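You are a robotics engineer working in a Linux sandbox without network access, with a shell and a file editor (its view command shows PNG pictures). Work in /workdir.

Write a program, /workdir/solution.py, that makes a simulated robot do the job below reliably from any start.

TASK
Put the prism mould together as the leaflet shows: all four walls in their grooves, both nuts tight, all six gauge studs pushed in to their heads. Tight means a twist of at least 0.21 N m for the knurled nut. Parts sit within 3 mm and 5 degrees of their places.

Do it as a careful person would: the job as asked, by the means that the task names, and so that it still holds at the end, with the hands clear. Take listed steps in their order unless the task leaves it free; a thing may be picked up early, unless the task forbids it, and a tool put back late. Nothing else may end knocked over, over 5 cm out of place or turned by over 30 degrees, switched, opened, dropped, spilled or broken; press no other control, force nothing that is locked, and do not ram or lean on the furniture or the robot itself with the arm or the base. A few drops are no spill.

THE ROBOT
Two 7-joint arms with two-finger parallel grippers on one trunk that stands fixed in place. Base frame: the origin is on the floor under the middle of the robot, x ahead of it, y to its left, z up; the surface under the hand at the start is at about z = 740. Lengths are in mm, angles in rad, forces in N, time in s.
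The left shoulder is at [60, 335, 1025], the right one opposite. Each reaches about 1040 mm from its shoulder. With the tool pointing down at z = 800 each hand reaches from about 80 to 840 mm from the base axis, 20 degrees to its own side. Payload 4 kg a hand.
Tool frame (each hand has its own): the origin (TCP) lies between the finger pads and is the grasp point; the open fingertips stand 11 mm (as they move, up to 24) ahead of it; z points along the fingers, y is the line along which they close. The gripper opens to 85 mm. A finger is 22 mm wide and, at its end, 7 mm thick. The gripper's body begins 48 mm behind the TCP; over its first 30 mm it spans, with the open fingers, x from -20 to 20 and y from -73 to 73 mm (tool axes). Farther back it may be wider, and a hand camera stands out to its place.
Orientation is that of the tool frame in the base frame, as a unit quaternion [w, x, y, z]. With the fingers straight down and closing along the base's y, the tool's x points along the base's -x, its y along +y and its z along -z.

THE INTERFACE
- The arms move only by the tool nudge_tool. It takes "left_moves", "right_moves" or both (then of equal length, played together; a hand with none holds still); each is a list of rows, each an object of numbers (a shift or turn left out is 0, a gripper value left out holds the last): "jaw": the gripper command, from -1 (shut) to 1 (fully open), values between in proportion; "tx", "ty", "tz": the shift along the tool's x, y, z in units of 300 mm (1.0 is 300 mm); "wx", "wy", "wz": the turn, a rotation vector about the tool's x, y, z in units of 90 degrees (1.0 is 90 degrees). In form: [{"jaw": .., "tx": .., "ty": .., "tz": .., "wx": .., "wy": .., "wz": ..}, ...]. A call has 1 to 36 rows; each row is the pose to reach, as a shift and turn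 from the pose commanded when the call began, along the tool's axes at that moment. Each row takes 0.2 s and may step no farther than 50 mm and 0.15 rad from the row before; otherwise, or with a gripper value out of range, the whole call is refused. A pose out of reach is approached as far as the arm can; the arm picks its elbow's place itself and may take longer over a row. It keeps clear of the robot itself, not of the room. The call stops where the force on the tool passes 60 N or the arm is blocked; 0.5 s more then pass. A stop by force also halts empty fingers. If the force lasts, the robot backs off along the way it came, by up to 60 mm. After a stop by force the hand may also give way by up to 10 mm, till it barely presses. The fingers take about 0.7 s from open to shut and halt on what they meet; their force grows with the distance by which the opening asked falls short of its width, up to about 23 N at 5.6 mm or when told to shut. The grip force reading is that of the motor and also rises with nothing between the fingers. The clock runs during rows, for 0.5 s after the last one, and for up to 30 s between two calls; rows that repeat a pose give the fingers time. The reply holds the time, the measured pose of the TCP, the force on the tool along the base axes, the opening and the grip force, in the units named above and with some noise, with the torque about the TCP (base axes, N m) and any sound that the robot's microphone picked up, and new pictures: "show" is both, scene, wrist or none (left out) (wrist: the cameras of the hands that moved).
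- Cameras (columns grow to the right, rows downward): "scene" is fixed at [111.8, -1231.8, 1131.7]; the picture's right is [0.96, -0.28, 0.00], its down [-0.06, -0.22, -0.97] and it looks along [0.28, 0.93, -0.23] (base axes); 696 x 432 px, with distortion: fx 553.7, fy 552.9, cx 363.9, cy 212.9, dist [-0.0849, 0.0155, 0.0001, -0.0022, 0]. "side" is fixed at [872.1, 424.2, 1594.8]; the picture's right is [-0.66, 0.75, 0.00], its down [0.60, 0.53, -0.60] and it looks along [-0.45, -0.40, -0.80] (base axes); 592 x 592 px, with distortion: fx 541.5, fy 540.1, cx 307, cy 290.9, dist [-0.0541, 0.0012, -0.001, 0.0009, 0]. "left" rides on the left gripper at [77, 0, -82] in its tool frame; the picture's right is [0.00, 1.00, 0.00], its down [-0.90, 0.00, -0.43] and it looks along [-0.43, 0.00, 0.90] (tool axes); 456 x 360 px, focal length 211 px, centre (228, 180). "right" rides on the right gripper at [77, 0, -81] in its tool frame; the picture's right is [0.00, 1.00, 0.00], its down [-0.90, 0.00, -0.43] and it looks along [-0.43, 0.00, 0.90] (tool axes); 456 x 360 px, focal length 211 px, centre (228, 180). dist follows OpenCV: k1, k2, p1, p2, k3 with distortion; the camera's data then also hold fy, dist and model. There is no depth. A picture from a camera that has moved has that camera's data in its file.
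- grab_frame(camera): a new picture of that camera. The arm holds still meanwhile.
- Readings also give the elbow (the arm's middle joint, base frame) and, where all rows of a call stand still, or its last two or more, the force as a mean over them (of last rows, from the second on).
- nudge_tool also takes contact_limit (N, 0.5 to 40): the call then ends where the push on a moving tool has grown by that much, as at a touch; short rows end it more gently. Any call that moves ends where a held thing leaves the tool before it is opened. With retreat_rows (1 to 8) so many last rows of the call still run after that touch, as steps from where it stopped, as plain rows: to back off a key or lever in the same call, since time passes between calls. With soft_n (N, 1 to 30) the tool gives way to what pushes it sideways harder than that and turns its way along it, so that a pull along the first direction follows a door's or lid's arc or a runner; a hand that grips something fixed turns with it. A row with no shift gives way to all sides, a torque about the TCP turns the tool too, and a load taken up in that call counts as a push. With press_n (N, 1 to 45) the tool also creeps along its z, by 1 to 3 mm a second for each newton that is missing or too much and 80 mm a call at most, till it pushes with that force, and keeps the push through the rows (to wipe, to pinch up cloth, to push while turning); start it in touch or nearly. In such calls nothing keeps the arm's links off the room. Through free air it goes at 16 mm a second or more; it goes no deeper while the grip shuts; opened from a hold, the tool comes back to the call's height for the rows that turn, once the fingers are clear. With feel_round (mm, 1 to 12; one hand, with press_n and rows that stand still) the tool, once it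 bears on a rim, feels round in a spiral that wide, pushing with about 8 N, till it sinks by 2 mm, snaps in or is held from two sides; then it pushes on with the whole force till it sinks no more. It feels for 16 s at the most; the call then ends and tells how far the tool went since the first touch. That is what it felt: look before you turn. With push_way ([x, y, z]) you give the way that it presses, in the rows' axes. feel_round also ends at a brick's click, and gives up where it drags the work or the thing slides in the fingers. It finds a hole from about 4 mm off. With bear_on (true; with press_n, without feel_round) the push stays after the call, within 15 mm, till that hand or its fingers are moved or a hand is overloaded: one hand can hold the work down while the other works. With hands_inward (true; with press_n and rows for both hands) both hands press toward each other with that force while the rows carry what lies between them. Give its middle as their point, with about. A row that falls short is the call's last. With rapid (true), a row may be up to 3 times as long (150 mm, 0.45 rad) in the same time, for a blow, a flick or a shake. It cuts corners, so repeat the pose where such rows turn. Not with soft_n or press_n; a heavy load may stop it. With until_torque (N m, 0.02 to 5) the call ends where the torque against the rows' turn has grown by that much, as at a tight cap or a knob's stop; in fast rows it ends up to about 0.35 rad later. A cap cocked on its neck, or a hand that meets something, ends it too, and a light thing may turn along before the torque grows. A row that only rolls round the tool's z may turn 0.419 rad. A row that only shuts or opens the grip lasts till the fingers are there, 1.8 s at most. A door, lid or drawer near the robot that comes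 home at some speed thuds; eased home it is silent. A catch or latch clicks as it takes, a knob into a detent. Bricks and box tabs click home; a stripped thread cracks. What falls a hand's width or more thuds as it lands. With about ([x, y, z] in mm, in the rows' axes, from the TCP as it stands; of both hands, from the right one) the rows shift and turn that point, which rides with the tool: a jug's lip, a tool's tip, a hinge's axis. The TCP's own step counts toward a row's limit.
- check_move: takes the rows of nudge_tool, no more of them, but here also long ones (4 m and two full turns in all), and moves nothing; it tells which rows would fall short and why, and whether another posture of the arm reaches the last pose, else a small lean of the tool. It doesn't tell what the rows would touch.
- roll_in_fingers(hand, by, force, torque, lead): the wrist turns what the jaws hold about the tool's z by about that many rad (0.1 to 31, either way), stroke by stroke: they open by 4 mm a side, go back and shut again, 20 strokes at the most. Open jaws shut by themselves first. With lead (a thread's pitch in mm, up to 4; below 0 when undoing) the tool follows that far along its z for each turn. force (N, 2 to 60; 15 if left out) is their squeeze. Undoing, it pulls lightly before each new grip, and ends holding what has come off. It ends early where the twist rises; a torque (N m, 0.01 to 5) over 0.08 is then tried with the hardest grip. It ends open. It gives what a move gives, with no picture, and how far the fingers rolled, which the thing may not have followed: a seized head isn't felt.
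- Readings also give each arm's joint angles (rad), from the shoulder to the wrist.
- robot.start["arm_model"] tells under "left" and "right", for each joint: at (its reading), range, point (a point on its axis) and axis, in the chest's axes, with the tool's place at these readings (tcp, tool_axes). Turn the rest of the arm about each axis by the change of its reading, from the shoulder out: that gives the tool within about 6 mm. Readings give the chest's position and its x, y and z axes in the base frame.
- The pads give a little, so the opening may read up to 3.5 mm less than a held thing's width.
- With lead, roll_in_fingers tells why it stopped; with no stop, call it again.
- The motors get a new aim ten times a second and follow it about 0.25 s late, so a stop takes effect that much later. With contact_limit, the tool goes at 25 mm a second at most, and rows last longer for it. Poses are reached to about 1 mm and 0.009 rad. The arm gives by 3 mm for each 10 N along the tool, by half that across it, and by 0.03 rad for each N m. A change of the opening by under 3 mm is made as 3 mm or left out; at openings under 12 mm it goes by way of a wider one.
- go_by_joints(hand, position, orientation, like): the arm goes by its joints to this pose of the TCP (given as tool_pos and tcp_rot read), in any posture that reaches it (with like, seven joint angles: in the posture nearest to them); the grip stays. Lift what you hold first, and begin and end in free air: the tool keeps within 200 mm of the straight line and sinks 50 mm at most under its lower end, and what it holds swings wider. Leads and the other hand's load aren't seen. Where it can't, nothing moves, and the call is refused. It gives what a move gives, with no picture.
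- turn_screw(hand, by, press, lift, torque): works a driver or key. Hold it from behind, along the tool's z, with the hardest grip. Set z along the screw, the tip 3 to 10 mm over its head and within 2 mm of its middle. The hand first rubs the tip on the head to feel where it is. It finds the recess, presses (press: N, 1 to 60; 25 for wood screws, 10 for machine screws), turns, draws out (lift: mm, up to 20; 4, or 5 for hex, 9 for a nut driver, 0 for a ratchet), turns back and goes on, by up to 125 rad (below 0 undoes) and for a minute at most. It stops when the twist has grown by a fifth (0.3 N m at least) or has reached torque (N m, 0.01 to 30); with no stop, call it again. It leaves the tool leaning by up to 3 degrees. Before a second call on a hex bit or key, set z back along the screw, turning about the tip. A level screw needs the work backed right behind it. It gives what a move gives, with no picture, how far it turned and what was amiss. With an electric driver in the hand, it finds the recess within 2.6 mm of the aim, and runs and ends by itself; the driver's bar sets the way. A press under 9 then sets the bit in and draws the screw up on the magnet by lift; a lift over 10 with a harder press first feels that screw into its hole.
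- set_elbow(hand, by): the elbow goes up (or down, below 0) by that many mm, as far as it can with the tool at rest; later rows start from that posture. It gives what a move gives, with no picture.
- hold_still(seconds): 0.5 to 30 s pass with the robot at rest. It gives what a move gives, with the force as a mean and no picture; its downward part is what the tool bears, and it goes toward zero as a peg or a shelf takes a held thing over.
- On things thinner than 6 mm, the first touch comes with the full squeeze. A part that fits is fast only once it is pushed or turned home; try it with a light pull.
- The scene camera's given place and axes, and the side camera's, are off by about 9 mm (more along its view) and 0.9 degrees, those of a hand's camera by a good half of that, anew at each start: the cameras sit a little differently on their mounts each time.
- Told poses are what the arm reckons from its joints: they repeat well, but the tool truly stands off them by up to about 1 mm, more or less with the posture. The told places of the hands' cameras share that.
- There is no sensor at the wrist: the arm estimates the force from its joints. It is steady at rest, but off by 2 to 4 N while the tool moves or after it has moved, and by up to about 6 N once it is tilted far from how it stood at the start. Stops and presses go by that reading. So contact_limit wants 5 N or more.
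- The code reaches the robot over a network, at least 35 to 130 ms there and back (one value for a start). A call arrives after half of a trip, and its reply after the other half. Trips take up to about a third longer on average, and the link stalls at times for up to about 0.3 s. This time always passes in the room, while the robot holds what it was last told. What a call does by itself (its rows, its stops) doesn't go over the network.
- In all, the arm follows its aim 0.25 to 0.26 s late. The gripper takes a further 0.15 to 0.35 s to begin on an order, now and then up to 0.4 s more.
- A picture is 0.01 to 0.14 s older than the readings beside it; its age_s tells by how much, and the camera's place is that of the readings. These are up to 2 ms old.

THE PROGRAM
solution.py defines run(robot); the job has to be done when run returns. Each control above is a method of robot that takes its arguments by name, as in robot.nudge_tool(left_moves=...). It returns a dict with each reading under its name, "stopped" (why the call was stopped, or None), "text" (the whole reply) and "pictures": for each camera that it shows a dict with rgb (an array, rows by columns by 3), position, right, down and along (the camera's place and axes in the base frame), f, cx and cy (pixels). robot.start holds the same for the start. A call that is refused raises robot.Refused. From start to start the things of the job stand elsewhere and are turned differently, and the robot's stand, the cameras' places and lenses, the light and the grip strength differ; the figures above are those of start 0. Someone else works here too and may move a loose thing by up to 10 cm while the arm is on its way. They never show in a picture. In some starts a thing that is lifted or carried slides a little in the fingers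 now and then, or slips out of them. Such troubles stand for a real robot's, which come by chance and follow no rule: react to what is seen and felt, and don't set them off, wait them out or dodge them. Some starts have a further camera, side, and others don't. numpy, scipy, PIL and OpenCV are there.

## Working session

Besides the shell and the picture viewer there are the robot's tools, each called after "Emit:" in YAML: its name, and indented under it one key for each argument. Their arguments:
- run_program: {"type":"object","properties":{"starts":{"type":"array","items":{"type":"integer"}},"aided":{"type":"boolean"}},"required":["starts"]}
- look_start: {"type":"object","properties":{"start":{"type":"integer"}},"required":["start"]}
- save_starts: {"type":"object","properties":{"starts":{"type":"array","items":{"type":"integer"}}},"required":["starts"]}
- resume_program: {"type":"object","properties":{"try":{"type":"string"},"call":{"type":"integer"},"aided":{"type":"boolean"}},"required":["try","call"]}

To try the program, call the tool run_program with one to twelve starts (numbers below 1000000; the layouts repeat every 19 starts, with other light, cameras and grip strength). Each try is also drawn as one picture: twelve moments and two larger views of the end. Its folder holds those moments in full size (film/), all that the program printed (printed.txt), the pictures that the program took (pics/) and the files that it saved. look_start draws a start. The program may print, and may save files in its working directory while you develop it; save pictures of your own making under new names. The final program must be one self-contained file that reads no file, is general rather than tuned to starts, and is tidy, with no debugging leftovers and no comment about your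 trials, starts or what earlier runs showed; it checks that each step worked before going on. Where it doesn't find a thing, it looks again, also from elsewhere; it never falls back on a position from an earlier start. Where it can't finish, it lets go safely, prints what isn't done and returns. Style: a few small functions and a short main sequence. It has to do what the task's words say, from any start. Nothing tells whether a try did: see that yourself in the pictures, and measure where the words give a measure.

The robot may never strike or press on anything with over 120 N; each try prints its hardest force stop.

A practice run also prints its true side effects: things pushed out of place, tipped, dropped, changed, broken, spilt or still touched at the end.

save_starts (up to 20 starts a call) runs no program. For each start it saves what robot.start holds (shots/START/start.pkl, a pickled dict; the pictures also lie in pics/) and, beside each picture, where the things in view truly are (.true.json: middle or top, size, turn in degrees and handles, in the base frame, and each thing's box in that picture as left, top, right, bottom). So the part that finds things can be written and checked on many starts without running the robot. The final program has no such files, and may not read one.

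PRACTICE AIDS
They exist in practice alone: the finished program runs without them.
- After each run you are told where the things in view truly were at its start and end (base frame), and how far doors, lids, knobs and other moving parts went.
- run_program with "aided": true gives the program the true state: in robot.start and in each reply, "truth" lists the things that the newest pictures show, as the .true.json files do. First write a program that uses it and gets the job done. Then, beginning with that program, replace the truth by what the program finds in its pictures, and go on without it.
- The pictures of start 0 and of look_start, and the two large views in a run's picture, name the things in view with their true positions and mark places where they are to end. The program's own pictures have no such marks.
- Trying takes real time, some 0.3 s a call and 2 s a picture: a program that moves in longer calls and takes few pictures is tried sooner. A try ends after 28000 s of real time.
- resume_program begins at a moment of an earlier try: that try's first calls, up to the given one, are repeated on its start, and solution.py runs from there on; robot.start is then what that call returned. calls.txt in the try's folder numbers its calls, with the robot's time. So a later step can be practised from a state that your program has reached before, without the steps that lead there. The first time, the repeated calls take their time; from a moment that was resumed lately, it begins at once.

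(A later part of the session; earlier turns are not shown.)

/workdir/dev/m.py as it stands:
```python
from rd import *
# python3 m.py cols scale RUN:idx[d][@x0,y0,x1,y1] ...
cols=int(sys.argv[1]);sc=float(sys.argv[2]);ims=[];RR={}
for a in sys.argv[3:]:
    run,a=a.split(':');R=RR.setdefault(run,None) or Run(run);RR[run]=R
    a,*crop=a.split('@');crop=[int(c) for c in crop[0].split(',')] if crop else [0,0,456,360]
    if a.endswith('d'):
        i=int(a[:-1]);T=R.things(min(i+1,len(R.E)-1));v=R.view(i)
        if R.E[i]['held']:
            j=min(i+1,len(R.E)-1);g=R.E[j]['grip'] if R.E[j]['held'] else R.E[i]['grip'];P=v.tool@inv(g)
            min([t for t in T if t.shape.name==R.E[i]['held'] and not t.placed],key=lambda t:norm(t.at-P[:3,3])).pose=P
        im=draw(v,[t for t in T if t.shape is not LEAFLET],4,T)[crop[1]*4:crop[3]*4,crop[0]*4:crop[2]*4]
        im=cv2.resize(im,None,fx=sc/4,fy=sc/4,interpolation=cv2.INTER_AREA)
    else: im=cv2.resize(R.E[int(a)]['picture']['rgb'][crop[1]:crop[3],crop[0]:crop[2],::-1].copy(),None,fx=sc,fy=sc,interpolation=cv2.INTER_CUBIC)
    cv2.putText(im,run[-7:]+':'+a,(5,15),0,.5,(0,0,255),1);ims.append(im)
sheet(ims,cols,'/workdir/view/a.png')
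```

```bash
cd /workdir && for s in 0 3 14 2 7; do echo "=== $s"; awk '/== /{printf "\n%s %s %s %s: ", $1,$4,$5,$6; n=0} /close look/{printf "C(%s %s %s) ",$6,$7,$8} / held /{n++; if(n<=4) printf "%s(%s %s %s;%s) ", $4,$5,$6,$7,$10} /TROUBLE/{printf "TROUBLE"}' runs/012_start$s/dbg.txt | tr -d '['; done
```

```text
=== 0

52 end plate right: C(-1.35 1.25 0.45) 0.92(0.03 0.20 -0.03;-0.01) 0.93(0.11 -0.01 -0.17;-0.24) 0.93(-0.00 -0.00 -0.03;0.00) 0.94(0.03 -0.02 0.06;-0.34) 
90 end plate right: C(0.43 -0.03 -0.30) 0.91(-0.05 -0.16 -0.04;0.02) 0.93(-0.12 0.12 0.07;0.16) 0.93(0.02 0.01 0.05;-0.00) 0.93(-0.03 -0.03 0.11;0.29) 
126 nut right True: C(-0.24 -0.57 0.20) 0.77(-0.05 -0.20 -0.02;0.00) 0.81(0.67 -0.00 -0.68;-0.66) 0.81(0.47 0.01 -0.59;-0.29) 0.81(0.11 -0.01 -0.35;0.12) 
164 nut right True: C(-0.14 -0.58 0.06) 0.81(-0.08 -0.17 -0.02;0.00) 0.82(1.00 0.02 -1.41;0.38) 0.82(0.53 0.02 -0.62;-0.09) 0.82(0.20 0.02 -0.28;-0.24) 
202 wall left True: C(3.69 0.35 -5.98) 0.83(2.93 0.45 0.01;-0.00) 0.83(-0.42 -0.12 0.12;0.01) 0.81(-0.44 -0.05 0.23;-0.03) 0.82(-0.29 0.06 0.26;0.09) 
275 wall right True: C(1.04 -1.21 0.10) 0.77(-0.45 -0.16 -0.00;-0.00) 0.89(-0.73 -0.10 -0.41;-0.51) 0.91(1.81 0.01 -0.43;0.06) 0.91(-0.07 0.02 -0.61;0.23) 
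310 wall left True: C(-0.90 0.90 0.25) 0.78(-1.08 0.61 -0.01;0.00) 0.83(0.24 0.04 -1.60;-1.25) 0.86(-0.26 -0.01 -0.36;-0.45) 0.81(1.52 -0.01 -0.15;-3.01) 
348 wall left True: C(-0.03 0.63 0.39) 0.88(0.74 0.70 -0.01;-0.00) 0.83(-0.54 -0.03 -1.62;-0.38) 0.85(0.00 -0.03 -0.70;-0.49) 0.87(-0.06 -0.07 -0.58;-0.44) 
381 gauge stud right: C(1.21 -0.10 0.13) 0.64(-0.82 0.11 0.00;-0.00) 0.69(-0.17 -0.01 -0.00;0.31) 0.38(-0.01 0.01 0.44;-0.13) 0.22(-0.15 -0.02 0.38;0.01) 
448 gauge stud right: C(1.03 -0.19 -0.03) 0.67(-1.03 0.20 0.00;-0.00) 0.64(-0.02 -0.07 0.10;-0.01) 0.73(0.02 -0.07 0.01;-0.12) 0.57(0.63 -0.07 -0.82;-0.32) 
481 gauge stud right: C(-0.44 0.33 0.13) 0.69(-0.22 0.16 0.00;-0.00) 0.72(-0.02 -0.03 0.06;-0.27) 0.72(-0.01 0.02 0.05;-0.21) 0.58(0.89 -0.03 -0.61;-0.10) 
514 gauge stud right: C(0.41 -0.40 0.03) 0.63(-0.29 0.17 0.00;0.00) 0.80(0.14 0.03 -0.73;-0.16) 0.87(-0.43 0.00 -0.98;-0.21) 0.82(-0.36 -0.02 -1.03;-0.22) 
547 gauge stud right: C(0.30 1.01 0.01) 0.61(0.50 0.07 0.00;-0.00) 0.67(-0.14 0.11 -0.09;-0.36) 0.72(-0.22 0.14 -0.11;-0.57) 0.57(-0.21 0.08 -0.12;-0.86) 
580 gauge stud right: C(-0.12 0.83 -0.03) 0.71(-0.58 0.13 0.00;-0.00) 0.75(0.02 0.07 0.02;0.40) 0.84(-0.19 0.10 -0.86;-0.08) 0.79(-0.22 0.03 -0.98;-0.24) === 3

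53 end plate right: C(1.09 0.54 0.10) 0.92(-0.23 0.49 -0.00;0.00) 0.89(0.11 -0.07 -0.68;-0.08) 0.90(0.03 -0.03 -0.24;-0.18) nudge_tool({'contact_limit': 12} 534.1;F) TROUBLE
103 end plate left: C(0.36 -0.16 0.31) 0.92(0.42 0.37 -0.02;0.00) 0.94(-0.12 0.00 -0.12;0.27) 0.94(0.00 0.01 0.03;0.02) 0.92(0.04 -0.02 -0.06;-0.17) TROUBLE
177 end plate right: C(0.38 0.38 -0.12) 0.88(-0.15 0.45 -0.00;0.00) 0.91(0.10 -0.02 -0.47;0.35) 0.91(0.04 -0.02 -0.23;-0.09) 0.89(0.02 -0.01 -0.06;-0.03) TROUBLE
247 end plate right: C(1.41 0.28 -0.38) 0.91(-0.14 0.46 -0.01;0.00) 0.91(0.03 -0.05 -0.38;0.03) 0.91(0.00 -0.02 -0.12;-0.15) 0.89(-0.01 -0.00 0.01;-0.11) TROUBLE
317 end plate right: C(0.63 0.43 -0.12) 0.90(-0.30 0.44 -0.01;0.00) 0.92(0.09 -0.05 -0.48;0.02) 0.91(0.03 -0.03 -0.17;-0.13) 0.89(0.00 0.00 -0.01;-0.01) TROUBLE=== 14

52 end plate left: C(0.51 -0.41 -0.02) 0.89(0.03 0.29 -0.01;-0.00) 0.94(-0.01 0.00 -0.90;-0.06) 0.93(0.10 0.00 -0.18;-0.03) 0.93(0.18 -0.02 0.29;-1.44) TROUBLE
120 end plate left: C(-0.07 0.16 0.25) 0.90(-0.17 -0.29 -0.02;-0.00) 0.93(0.18 0.01 -0.33;-0.25) 0.93(0.01 -0.03 -0.01;-0.02) 0.92(0.01 0.03 -0.01;-0.07) 
156 end plate right: C(-0.24 1.94 -0.06) 0.88(-0.72 0.54 -0.04;0.01) 0.92(-0.38 -0.00 -0.95;0.07) 0.91(-0.13 0.00 -0.11;0.01) 0.91(0.02 0.01 0.09;-0.05) 
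194 nut right True: C(-0.02 -0.47 0.02) 0.77(-0.18 -0.50 -0.02;0.00) 0.81(0.77 -0.02 -1.03;0.10) 0.81(0.45 -0.01 -0.58;-0.19) 0.81(0.07 0.00 -0.21;0.01) 
231 nut right True: C(0.08 -0.64 -0.02) 0.81(0.26 -0.61 -0.02;0.00) nudge_tool({}  688.8;F) TROUBLE
279 nut right True: C(0.27 -0.49 0.04) 0.81(-0.11 -0.60 -0.02;0.00) 0.81(0.89 -0.02 -1.32;0.75) 0.81(0.40 -0.00 -0.53;0.15) 0.81(0.21 0.00 -0.27;-0.12) 
319 wall left True: C(-0.32 0.39 0.08) 0.84(0.65 0.61 -0.01;-0.00) 0.88(-0.24 -0.47 -1.44;-0.12) 0.90(-0.04 -0.06 -0.61;-0.46) 0.90(-0.11 0.01 -0.43;-0.15) 
357 wall left True: C(3.73 -0.00 -5.82) 0.81(3.43 0.49 0.02;-0.00) 0.84(-0.62 -0.52 0.25;-0.14) 0.86(-0.12 -0.06 0.21;0.10) 0.83(-0.14 -0.01 0.06;-0.00) 
419 wall left True: C(0.47 0.77 0.27) 0.84(-0.18 0.19 -0.01;-0.00) 0.88(-0.81 -0.05 -1.64;-0.39) 0.88(0.40 -0.01 -0.83;-0.42) 0.82(-0.14 0.01 -0.56;-0.50) 
452 wall left True: C(0.25 0.26 0.21) 0.77(0.06 0.75 -0.01;-0.00) 0.88(-0.35 -0.55 -1.93;-0.34) 0.88(-0.06 -0.08 -0.74;-0.59) 0.88(-0.07 -0.02 -0.38;-0.35) 
485 gauge stud left: C(-0.39 0.75 -0.01) 0.74(0.23 -0.30 -0.00;0.00) 0.87(-0.62 0.00 -1.23;-0.57) 0.82(-0.49 -0.02 -1.39;-0.16) 0.77(-0.57 -0.00 -1.44;-0.34) 
518 gauge stud right: C(0.53 0.97 -0.03) 0.70(-0.52 0.59 -0.00;0.00) 0.80(-0.35 0.04 -0.70;-0.19) 0.81(-0.44 0.09 -1.56;-0.24) 0.76(-0.51 0.07 -1.59;-0.28) 
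553 gauge stud right: C(0.13 0.98 0.04) 0.76(-0.69 0.64 0.00;-0.00) 0.87(-0.47 -0.02 -1.10;-1.15) 0.82(-0.28 0.06 -1.31;0.35) 0.83(-0.27 0.05 -1.33;0.59) 
586 gauge stud right: C(0.51 -0.15 -0.02) 0.71(0.18 0.66 -0.00;0.00) 0.76(-0.55 0.03 -0.55;-0.18) 0.77(-0.27 0.09 -1.24;0.12) 0.80(-0.52 0.08 -1.42;0.28) 
619 gauge stud right: C(0.46 0.74 0.04) 0.75(-0.75 0.66 -0.00;0.00) 0.82(-0.70 -0.05 -1.39;-0.44) 0.28(-0.22 0.10 -0.19;-0.00) 0.29(0.00 0.11 -0.04;-0.08) TROUBLE
684 gauge stud right: C(-0.06 0.80 -0.02) 0.70(-0.29 0.65 -0.00;-0.00) 0.75(0.33 0.06 -1.00;-0.17) 0.77(-0.33 0.05 -1.27;0.11) 0.43(0.45 0.06 -0.72;-0.06) 
719 gauge stud right: C(0.38 0.22 -0.01) 0.71(-0.03 0.72 -0.00;-0.00) 0.87(-0.66 -0.07 -1.32;-0.34) 0.86(-0.64 -0.07 -1.31;-0.27) 0.79(-0.63 -0.05 -1.41;-0.11) === 2

52 end plate left: C(0.25 -1.19 0.92) 0.89(-0.16 -0.13 -0.01;0.00) 0.93(-0.08 -0.02 -0.76;-0.08) 0.93(-0.03 -0.01 -0.09;-0.01) 0.93(-0.01 -0.01 0.01;0.01) 
89 end plate left: C(0.65 1.10 0.64) 0.92(0.52 0.16 -0.01;-0.00) nudge_tool({} 454.3 211.1;) the(hand is held;) TROUBLEis(held back") ;) === 7

52 end plate right: C(-1.38 -1.47 0.53) 0.92(0.14 -0.05 0.01;0.00) 0.93(-0.04 -0.04 0.25;0.07) 0.93(-0.00 -0.01 0.00;0.01) 0.92(0.01 0.02 -0.08;-0.06) 
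90 end plate left: C(-1.10 0.07 0.43) 0.91(0.70 0.51 -0.01;-0.00) 0.93(-0.34 -0.01 -1.08;-0.09) 0.93(-0.00 -0.01 -0.12;0.09) 0.93(0.01 -0.02 0.13;-0.23) 
128 nut right True: C(-0.54 -0.39 0.07) 0.81(-0.12 -0.17 -0.01;0.00) 0.81(0.24 0.02 -0.39;0.16) 0.81(0.12 0.01 -0.16;-0.05) 0.81(0.12 -0.00 -0.07;-0.02) 
167 nut left True: C(0.09 -0.70 0.13) 0.82(0.83 0.38 -0.01;0.00) 0.82(0.66 0.03 -0.86;0.66) 0.82(0.31 0.02 -0.38;0.18) 0.82(0.11 0.02 -0.16;-0.06) 
206 wall left True: C(0.46 0.05 0.27) 0.76(0.16 0.57 -0.01;-0.00) 0.89(-0.03 -0.12 -1.74;0.33) 0.82(0.46 -0.02 1.18;-1.67) 0.90(-0.66 0.02 -1.20;2.43) TROUBLE
273 wall left True: C(0.06 0.56 0.22) 0.79(0.46 0.37 -0.00;0.00) 0.85(-0.39 0.04 -1.66;0.16) 0.88(0.07 0.03 -0.55;-0.32) 0.89(-0.18 0.01 0.02;1.15) 
315 wall left True: C(0.20 0.02 0.00) 0.71(0.17 0.52 -0.01;-0.00) 0.83(0.29 -0.08 -0.66;-0.66) 0.84(-0.20 0.01 -1.19;0.55) 0.90(-0.01 0.06 -0.17;-0.18) 
348 wall left True: C(-0.33 0.49 0.31) 0.85(0.63 0.23 -0.01;-0.00) 0.87(0.41 0.19 0.05;-0.08) 0.87(-0.01 0.03 -0.28;-0.45) 0.88(-0.29 0.06 -0.19;0.08) 
384 wall left True: C(0.01 0.83 0.03) 0.88(0.08 0.66 -0.00;-0.00) 0.84(-0.04 -0.22 -0.11;-0.19) 0.79(0.10 -0.02 0.10;0.15) 0.83(0.05 -0.00 0.05;0.21) TROUBLE
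455 wall right True: C(0.44 -0.89 0.05) 0.89(-0.56 0.07 -0.00;0.00) 0.80(-0.10 -0.07 -0.38;0.12) 0.83(-0.01 -0.05 0.08;0.08) 0.88(-0.25 0.06 -1.24;1.12) 
523 gauge stud right: C(0.28 -0.92 0.06) 0.85(-0.53 -0.06 -0.00;-0.00) 0.87(-0.21 0.01 -0.61;0.09) 0.87(-0.27 -0.00 -0.58;-0.56) 0.83(-0.28 0.00 -0.60;-0.46) 
556 gauge stud right: C(0.24 0.56 0.07) 0.81(0.17 0.04 -0.00;-0.00) 0.87(-0.72 -0.03 -0.57;-0.36) 0.87(-0.75 -0.02 -0.67;-0.42) 0.83(-0.74 -0.04 -0.70;-0.21) 
589 gauge stud right: C(0.35 -0.55 -0.01) 0.83(0.37 0.11 -0.01;0.00) 0.85(-0.69 -0.08 -0.85;0.38) 0.87(-0.72 -0.09 -0.89;0.25) 0.83(-0.65 -0.07 -0.86;0.38) 
622 gauge stud right: C(-0.41 -0.76 0.03) 0.75(0.93 0.49 -0.00;0.00) 0.86(0.23 -0.17 -0.49;-0.32) 0.81(0.29 -0.19 -0.48;-0.61) 0.70(0.17 -0.22 -0.42;-0.18) 
655 gauge stud left: C(0.22 -1.33 0.03) 0.84(0.50 -0.18 -0.01;0.00) 0.87(-0.80 -0.13 -0.60;-0.81) 0.85(-0.76 -0.19 -0.94;0.51) 0.71(0.17 -0.14 -0.53;0.05) 
691 gauge stud right: C(0.24 0.12 0.01) 0.83(-0.35 0.18 -0.01;-0.00) 0.86(-0.46 -0.11 -0.14;-1.06) 0.83(-0.74 -0.14 -0.66;-0.10) 0.73(-0.09 -0.19 -0.39;-0.07) 
```

```bash
cd /workdir && awk '$1>=72 && $1<=78' runs/012_start3/dbg.txt | cut -c1-250; echo; awk '$1>=240 && $1<=250' runs/012_start14/dbg.txt | cut -c1-250; echo; awk '$1>=89' runs/012_start2/dbg.txt | cut -c1-250; echo;  awk '$1>=386 && $1<=416' runs/012_start0/dbg.txt | cut -c1-250;  echo;  awk '$1>=624 && $1<=651' runs/012_start14/dbg.txt | cut -c1-250
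```

```text
  72  176.0   view 22 right
  72  176.0 held 0.89 [0.11 -0.07 -0.68 | -0.00 -0.08 0.09] 16.00 [ 0.3  2.  -4.3]
  72  176.0 mould 0.96 [0.27 1.14 -1.33 | -0.12 -0.08 0.12] [543.76 115.16 752.65]
  72  176.0    off [-0.11 -1.12 68.57 | -0.00 0.01 -0.35] gap [68.59 68.55]
  73  177.7   > nudge_tool {'contact_limit': 10} [532.9  27.  864.9] F [ 0.4  1.1 -4. ] M [-0.07 -0.06  0.06] 16.00 
  74  178.5   view 23 right
  74  178.5 held 0.90 [0.03 -0.03 -0.24 | -0.01 -0.18 0.03] 16.00 [ 0.5  1.1 -3.9]
  74  178.5 mould 0.97 [0.13 -0.05 0.27 | 0.02 0.06 0.02] [543.89 115.1  752.92]
  74  178.5    off [0.03 -0.20 61.53 | -0.03 -0.20 0.16] gap [61.21 61.84]
  74  178.5 attempt 55 0.90
  75  180.2   > nudge_tool {'contact_limit': 10} [533.   26.9 861.3] F [-0.3  0.8 -3.5] M [ 0.01 -0.24  0.11] 16.00 
  76  183.7   > nudge_tool {'contact_limit': 12} [534.1  27.9 857.8] F [-0.6 -0.3 -0.9] M [0.05 0.01 0.1 ] 0.00 stopped in row 16 (right hand): the held thing left the tool; the commanded pose is now the measured one
  77  184.5   view 24 right
  77  184.5 TROUBLE the end plate slipped out

 240  705.4   > nudge_tool {} [ 688.8 -213.9  792.4] F [0.2 0.4 1.8] M [ 0.01  0.11 -0.05] 0.00 stopped in row 7 (right hand): the held thing left the tool; the commanded pose is now the measured one
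 245  718.4   view 74 right
 247  720.9   view 75 right
 249  723.1   view 76 right
 249  723.1 TROUBLE the nut slipped out

  89  204.8   view 29 left
  89  204.8 mould 0.89 [-0.12 -0.35 0.42 | -0.00 -0.04 -0.05] [697.96 124.79 753.42]
  89  204.8 seated 0.96 [-0.23 -0.21 -0.67 | 0.02 -0.04 0.01] [-0.73 -0.61]
  89  204.8 plan end plate 6.90 inf
  89  204.8 == end plate left True [455.69 206.25 759.26] [-20.9   -2.08  -0.  ]
  92  209.1   view 30 left
  92  209.1 close look 0.94 [0.65 1.10 0.64 | 0.00 -0.00 0.06]
  95  215.0   > nudge_tool {'contact_limit': 10} [454.3 211.5 789.1] F [-0.8  1.   0.5] M [-0.11 -0.27  0.02] 29.70 
  96  216.3 gripped 16.00 32.8 [-0.44 0.03 -0.36 | -0.09 0.13 -0.19]
  97  217.1   view 31 left
  97  217.1 held 0.92 [0.52 0.16 -0.01 | -0.01 -0.00 -0.06] 16.00 [-0.5  0.8  0.4]
  99  220.3   > nudge_tool {} [454.3 211.1 865.4] F [ 0.4  1.4 -1.4] M [-0.19 -0.12 -0.08] 0.00 stopped in row 5 (left hand): the held thing left the tool; the commanded pose is now the measured one
  99  220.3 TROUBLE the hand is held back
 102  225.5   view 32 left
 102  225.5 Traceback (most recent call last):
  File "solution.py", line 1344, in work
    try: fill(bench,place)
         ~~~~^^^^^^^^^^^^^
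  File "solution.py", line 1241, in fill
    insert(bench, hand, place)
    ~~~~~~^^^^^^^^^^^^^^^^^^^^
  File "solution.py", line 1169, in insert
    travel(bench, hand, raised(hand, place.short_by(clear + 3) @ hand.grip))
    ~~~~~~^^^^^^^^^^^^^^^^^^^^^^^^^^^^^^^^^^^^^^^^^^^^^^^^^^^^^^^^^^^^^^^^^^
  File "solution.py", line 776, in travel
    raise Trouble("the hand is held back")
<run_path>.Trouble: the hand is held back
During handling of the above exception, another exception occurred:
Traceback (most recent call last):
  File "solution.py", line 1356, in run
    work(bench,places)
    ~~~~^^^^^^^^^^^^^^
  File "solution.py", line 1348, in work
    recover(bench,troubles)
    ~~~~~~~^^^^^^^^^^^^^^^^
  File "solution.py", line 1257, in recover
    set_down(bench, hand, next(spot for spot in spots if effort(bench, hand, hand.held, spot @ hand.grip, 20) < 5))
    ~~~~~~~~^^^^^^^^^^^^^^^^^^^^^^^^^^^^^^^^^^^^^^^^^^^^^^^^^^^^^^^^^^^^^^^^^^^^^^^^^^^^^^^^^^^^^^^^^^^^^^^^^^^^^^^
  File "solution.py", line 1087, in set_down
    see_held(bench, hand, [hand.look()])
    ~~~~~~~~^^^^^^^^^^^^^^^^^^^^^^^^^^^^
  File "solution.py", line 1062, in see_held
    raise Trouble(f"the {part.shape.name} slipped out")
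<run_path>.Trouble: the end plate slipped out

 386 1155.6   view 118 right
 386 1155.6 close look 0.66 [1.21 -0.10 0.13 | -0.00 0.00 5.05]
 389 1161.0   > nudge_tool {'contact_limit': 10} [ 482.7 -369.9  766.3] F [0.5 0.  0.3] M [-0.01  0.19  0.05] 29.20 
 390 1162.3 gripped 16.00 23.0 [0.18 -0.35 0.12 | -0.00 0.02 -0.14]
 391 1163.1   view 119 right
 391 1163.1 held 0.64 [-0.82 0.11 0.00 | 0.00 -0.00 0.08] 16.00 [0.7 0.  0.3]
 396 1172.6   view 120 right
 398 1175.3   view 121 right
 400 1177.4   view 122 right
 400 1177.4 held 0.69 [-0.17 -0.01 -0.00 | 0.00 0.31 0.00] 16.00 [2.1 0.4 0.4]
 400 1177.4 mould 0.70 [1.44 -1.00 0.60 | 0.06 -0.12 0.02] [491.62 -15.04 753.82]
 400 1177.4    off [-33.04 1.16 55.25 | 0.36 0.13 -0.09] gap [33.04 33.04]
 401 1180.8   > nudge_tool {'contact_limit': 10} [538.6 126.  815.3] F [1.  0.2 0.5] M [-0.05  0.17 -0.02] 16.00 stopped in row 11 (right hand): the force on the tool changed by as much as was asked; the commanded pose now 
 402 1181.5   view 123 right
 402 1181.5 held 0.38 [-0.01 0.01 0.44 | 0.00 -0.13 0.00] 16.00 [1.  0.7 0.1]
 402 1181.5 mould 0.70 [-0.20 -0.14 -0.53 | -0.01 0.00 -0.04] [491.82 -14.89 753.28]
 402 1181.5    off [-32.20 0.87 23.53 | 0.33 0.11 0.18] gap [32.2 32.2]
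 402 1181.5 attempt 25 0.00
 403 1184.7   > nudge_tool {'contact_limit': 10} [537.8 122.5 794.9] F [1.  1.4 0.4] M [-0.29  0.06  0.02] 16.00 
 404 1186.5   > nudge_tool {'contact_limit': 12} [538.2 115.4 793.9] F [ 0.8  3.6 -0.2] M [-0.29  0.14  0.01] 16.00 
 405 1187.2   view 124 right
 405 1187.2 held 0.22 [-0.15 -0.02 0.38 | -0.00 0.01 0.00] 16.00 [ 0.9  3.6 -0.2]
 405 1187.2 mould 0.65 [-0.07 0.02 0.07 | -0.02 0.02 0.00] [491.89 -14.91 753.36]
 405 1187.2    off [-21.08 -0.27 1.11 | -0.31 -0.06 -0.19] gap [21.08 21.08]
 406 1191.3   > nudge_tool {'contact_limit': 18} [537.5  96.5 795.6] F [ 0.9 10.   1.9] M [-0.41  0.39 -0.05] 16.00 
 407 1192.0   view 125 right
 407 1192.0 held 0.05 [0.10 0.00 -0.12 | -0.00 -0.01 -0.00] 16.00 [0.6 9.5 2.2]
 407 1192.0 mould 0.66 [-0.05 -0.05 -0.43 | -0.02 -0.02 -0.00] [491.94 -14.85 752.93]
 407 1192.0    off [-1.91 -1.46 3.07 | -0.16 0.18 0.02] gap [1.91 1.91]
 412 1199.7   view 126 right
 414 1202.6   view 127 right
 416 1204.9   view 128 right
 416 1204.9 mould 0.61 [0.33 0.66 0.26 | 0.15 0.07 -0.30] [491.62 -15.52 753.19]
 416 1204.9 seated 0.05 [-2.65 -0.16 -0.05 | -2.07 0.14 0.23] [2.65 2.65]

 625 1629.0   > nudge_tool {'contact_limit': 10} [ 435.  -335.6  766.5] F [0.2 1.5 0.4] M [-0.14 -0.07  0.01] 28.70 
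 626 1630.4 gripped 15.90 24.4 [-0.27 -0.55 0.12 | 0.00 0.19 0.11]
 627 1631.2   view 192 right
 627 1631.2 held 0.75 [-0.75 0.66 -0.00 | 0.01 0.00 0.30] 15.90 [0.1 1.5 0.6]
 632 1643.3   view 193 right
 634 1645.8   view 194 right
 636 1648.0   view 195 right
 636 1648.0 held 0.82 [-0.70 -0.05 -1.39 | -0.01 -0.44 -0.05] 15.90 [-0.9  1.3  0.5]
 636 1648.0 mould 0.73 [-0.17 -0.15 0.11 | 0.03 -0.11 -0.05] [526.2   36.13 753.02]
 636 1648.0    off [-34.04 0.95 56.32 | -0.36 -0.08 0.44] gap [34.04 34.04]
 637 1651.9   > nudge_tool {'contact_limit': 10} [ 525.3 -104.   792.1] F [ 0.6 -0.6  1.3] M [ 0.14 -0.03 -0.01] 15.90 
 638 1652.7   view 196 right
 638 1652.7 held 0.28 [-0.22 0.10 -0.19 | -0.00 -0.00 -0.00] 15.90 [ 0.4 -0.6  1.3]
 638 1652.7 mould 0.70 [-0.04 0.08 0.28 | -0.00 -0.03 -0.01] [526.24  36.05 753.3 ]
 638 1652.7    off [-31.01 -0.20 -0.13 | -0.13 -0.13 0.04] gap [31.01 31.01]
 638 1652.7 attempt 25 0.00
 639 1654.7   > nudge_tool {'contact_limit': 10} [ 524.8 -100.6  792.2] F [0.4 1.  1.4] M [ 0.02 -0.19  0.05] 15.90 
 640 1656.5   > nudge_tool {'contact_limit': 12} [525.3 -95.3 792.8] F [-0.1 -4.3  3.9] M [-0.05 -0.11  0.01] 15.90 
 641 1657.2   view 197 right
 641 1657.2 held 0.29 [0.00 0.11 -0.04 | -0.00 -0.08 -0.00] 15.90 [ 0.  -4.4  3.7]
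 641 1657.2 mould 0.70 [0.04 -0.04 -0.01 | 0.01 0.06 -0.01] [526.2   36.09 753.3 ]
 641 1657.2    off [-22.09 -0.13 0.18 | 0.01 0.04 -0.04] gap [22.09 22.09]
 641 1657.2 attempt 25 1.50
 642 1659.4   > nudge_tool {'contact_limit': 10} [525.8 -97.7 792.3] F [0.4 1.4 1.9] M [-0.11 -0.11  0.03] 15.90 
 643 1666.0   > nudge_tool {'contact_limit': 12} [526.3 -95.2 792.7] F [-1.8 -5.2 -1.4] M [-0.01 -0.49 -0.11] 15.90 
 644 1666.8   view 198 right
 644 1666.8 held 0.32 [0.00 0.12 -0.02 | -0.00 -0.03 -0.00] 15.90 [-1.7 -5.2 -1.6]
 644 1666.8 mould 0.68 [0.03 -0.00 -0.12 | 0.01 -0.00 0.02] [526.17  36.09 753.18]
 644 1666.8    off [-22.10 -0.90 0.29 | -0.00 0.21 -0.17] gap [22.1 22.1]
 644 1666.8 attempt 25 2.20
 645 1668.9   > nudge_tool {'contact_limit': 10} [524.6 -97.6 793.5] F [0.1 1.6 1.9] M [-0.18 -0.06 -0.01] 15.90 
 646 1675.5   > nudge_tool {'contact_limit': 12} [525.  -95.2 791.4] F [ 0.5 -4.7  0.6] M [-0.05 -0.14  0.02] 15.90 
 647 1676.2   view 199 right
 647 1676.2 held 0.31 [-0.04 0.11 -0.05 | -0.00 -0.06 -0.00] 15.90 [ 0.3 -4.7  0.9]
 647 1676.2 mould 0.67 [-0.03 0.00 0.08 | 0.03 -0.02 0.00] [526.2   36.08 753.26]
 647 1676.2    off [-22.23 0.37 -1.25 | -0.07 0.48 0.06] gap [22.23 22.23]
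 647 1676.2 attempt 25 3.00
 648 1678.3   > nudge_tool {'contact_limit': 10} [525.3 -97.5 793.7] F [0.8 1.3 1. ] M [-0.13 -0.02  0.01] 15.90 
 649 1685.0   > nudge_tool {'contact_limit': 12} [525.6 -95.1 792.3] F [-1.1 -4.3 -1.4] M [ 0.04 -0.42 -0.06] 15.90 
 650 1685.7   view 200 right
 650 1685.7 held 0.31 [0.04 0.12 0.00 | -0.00 0.00 0.00] 15.90 [-1.5 -4.9 -0.6]
 650 1685.7 mould 0.69 [0.04 -0.05 -0.24 | -0.03 0.01 0.00] [526.16  36.13 753.02]
 650 1685.7    off [-22.04 -0.14 -0.12 | 0.19 0.21 -0.10] gap [22.04 22.04]
 651 1688.2   > nudge_tool {'contact_limit': 25} [ 524.4 -100.6  792.5] F [0.4 0.7 0.2] M [ 0.07 -0.03 -0.03] 15.90 
 651 1688.2 TROUBLE the gauge stud does not find its way in
```

```bash
cd /workdir/dev && python3 m.py 3 1.4 012_start14:195d 012_start14:196d 012_start14:197 012_start0:122d 012_start0:123d 012_start0:125 012_start2:32 012_start3:24 012_start14:74
```

```text
(no output)
```

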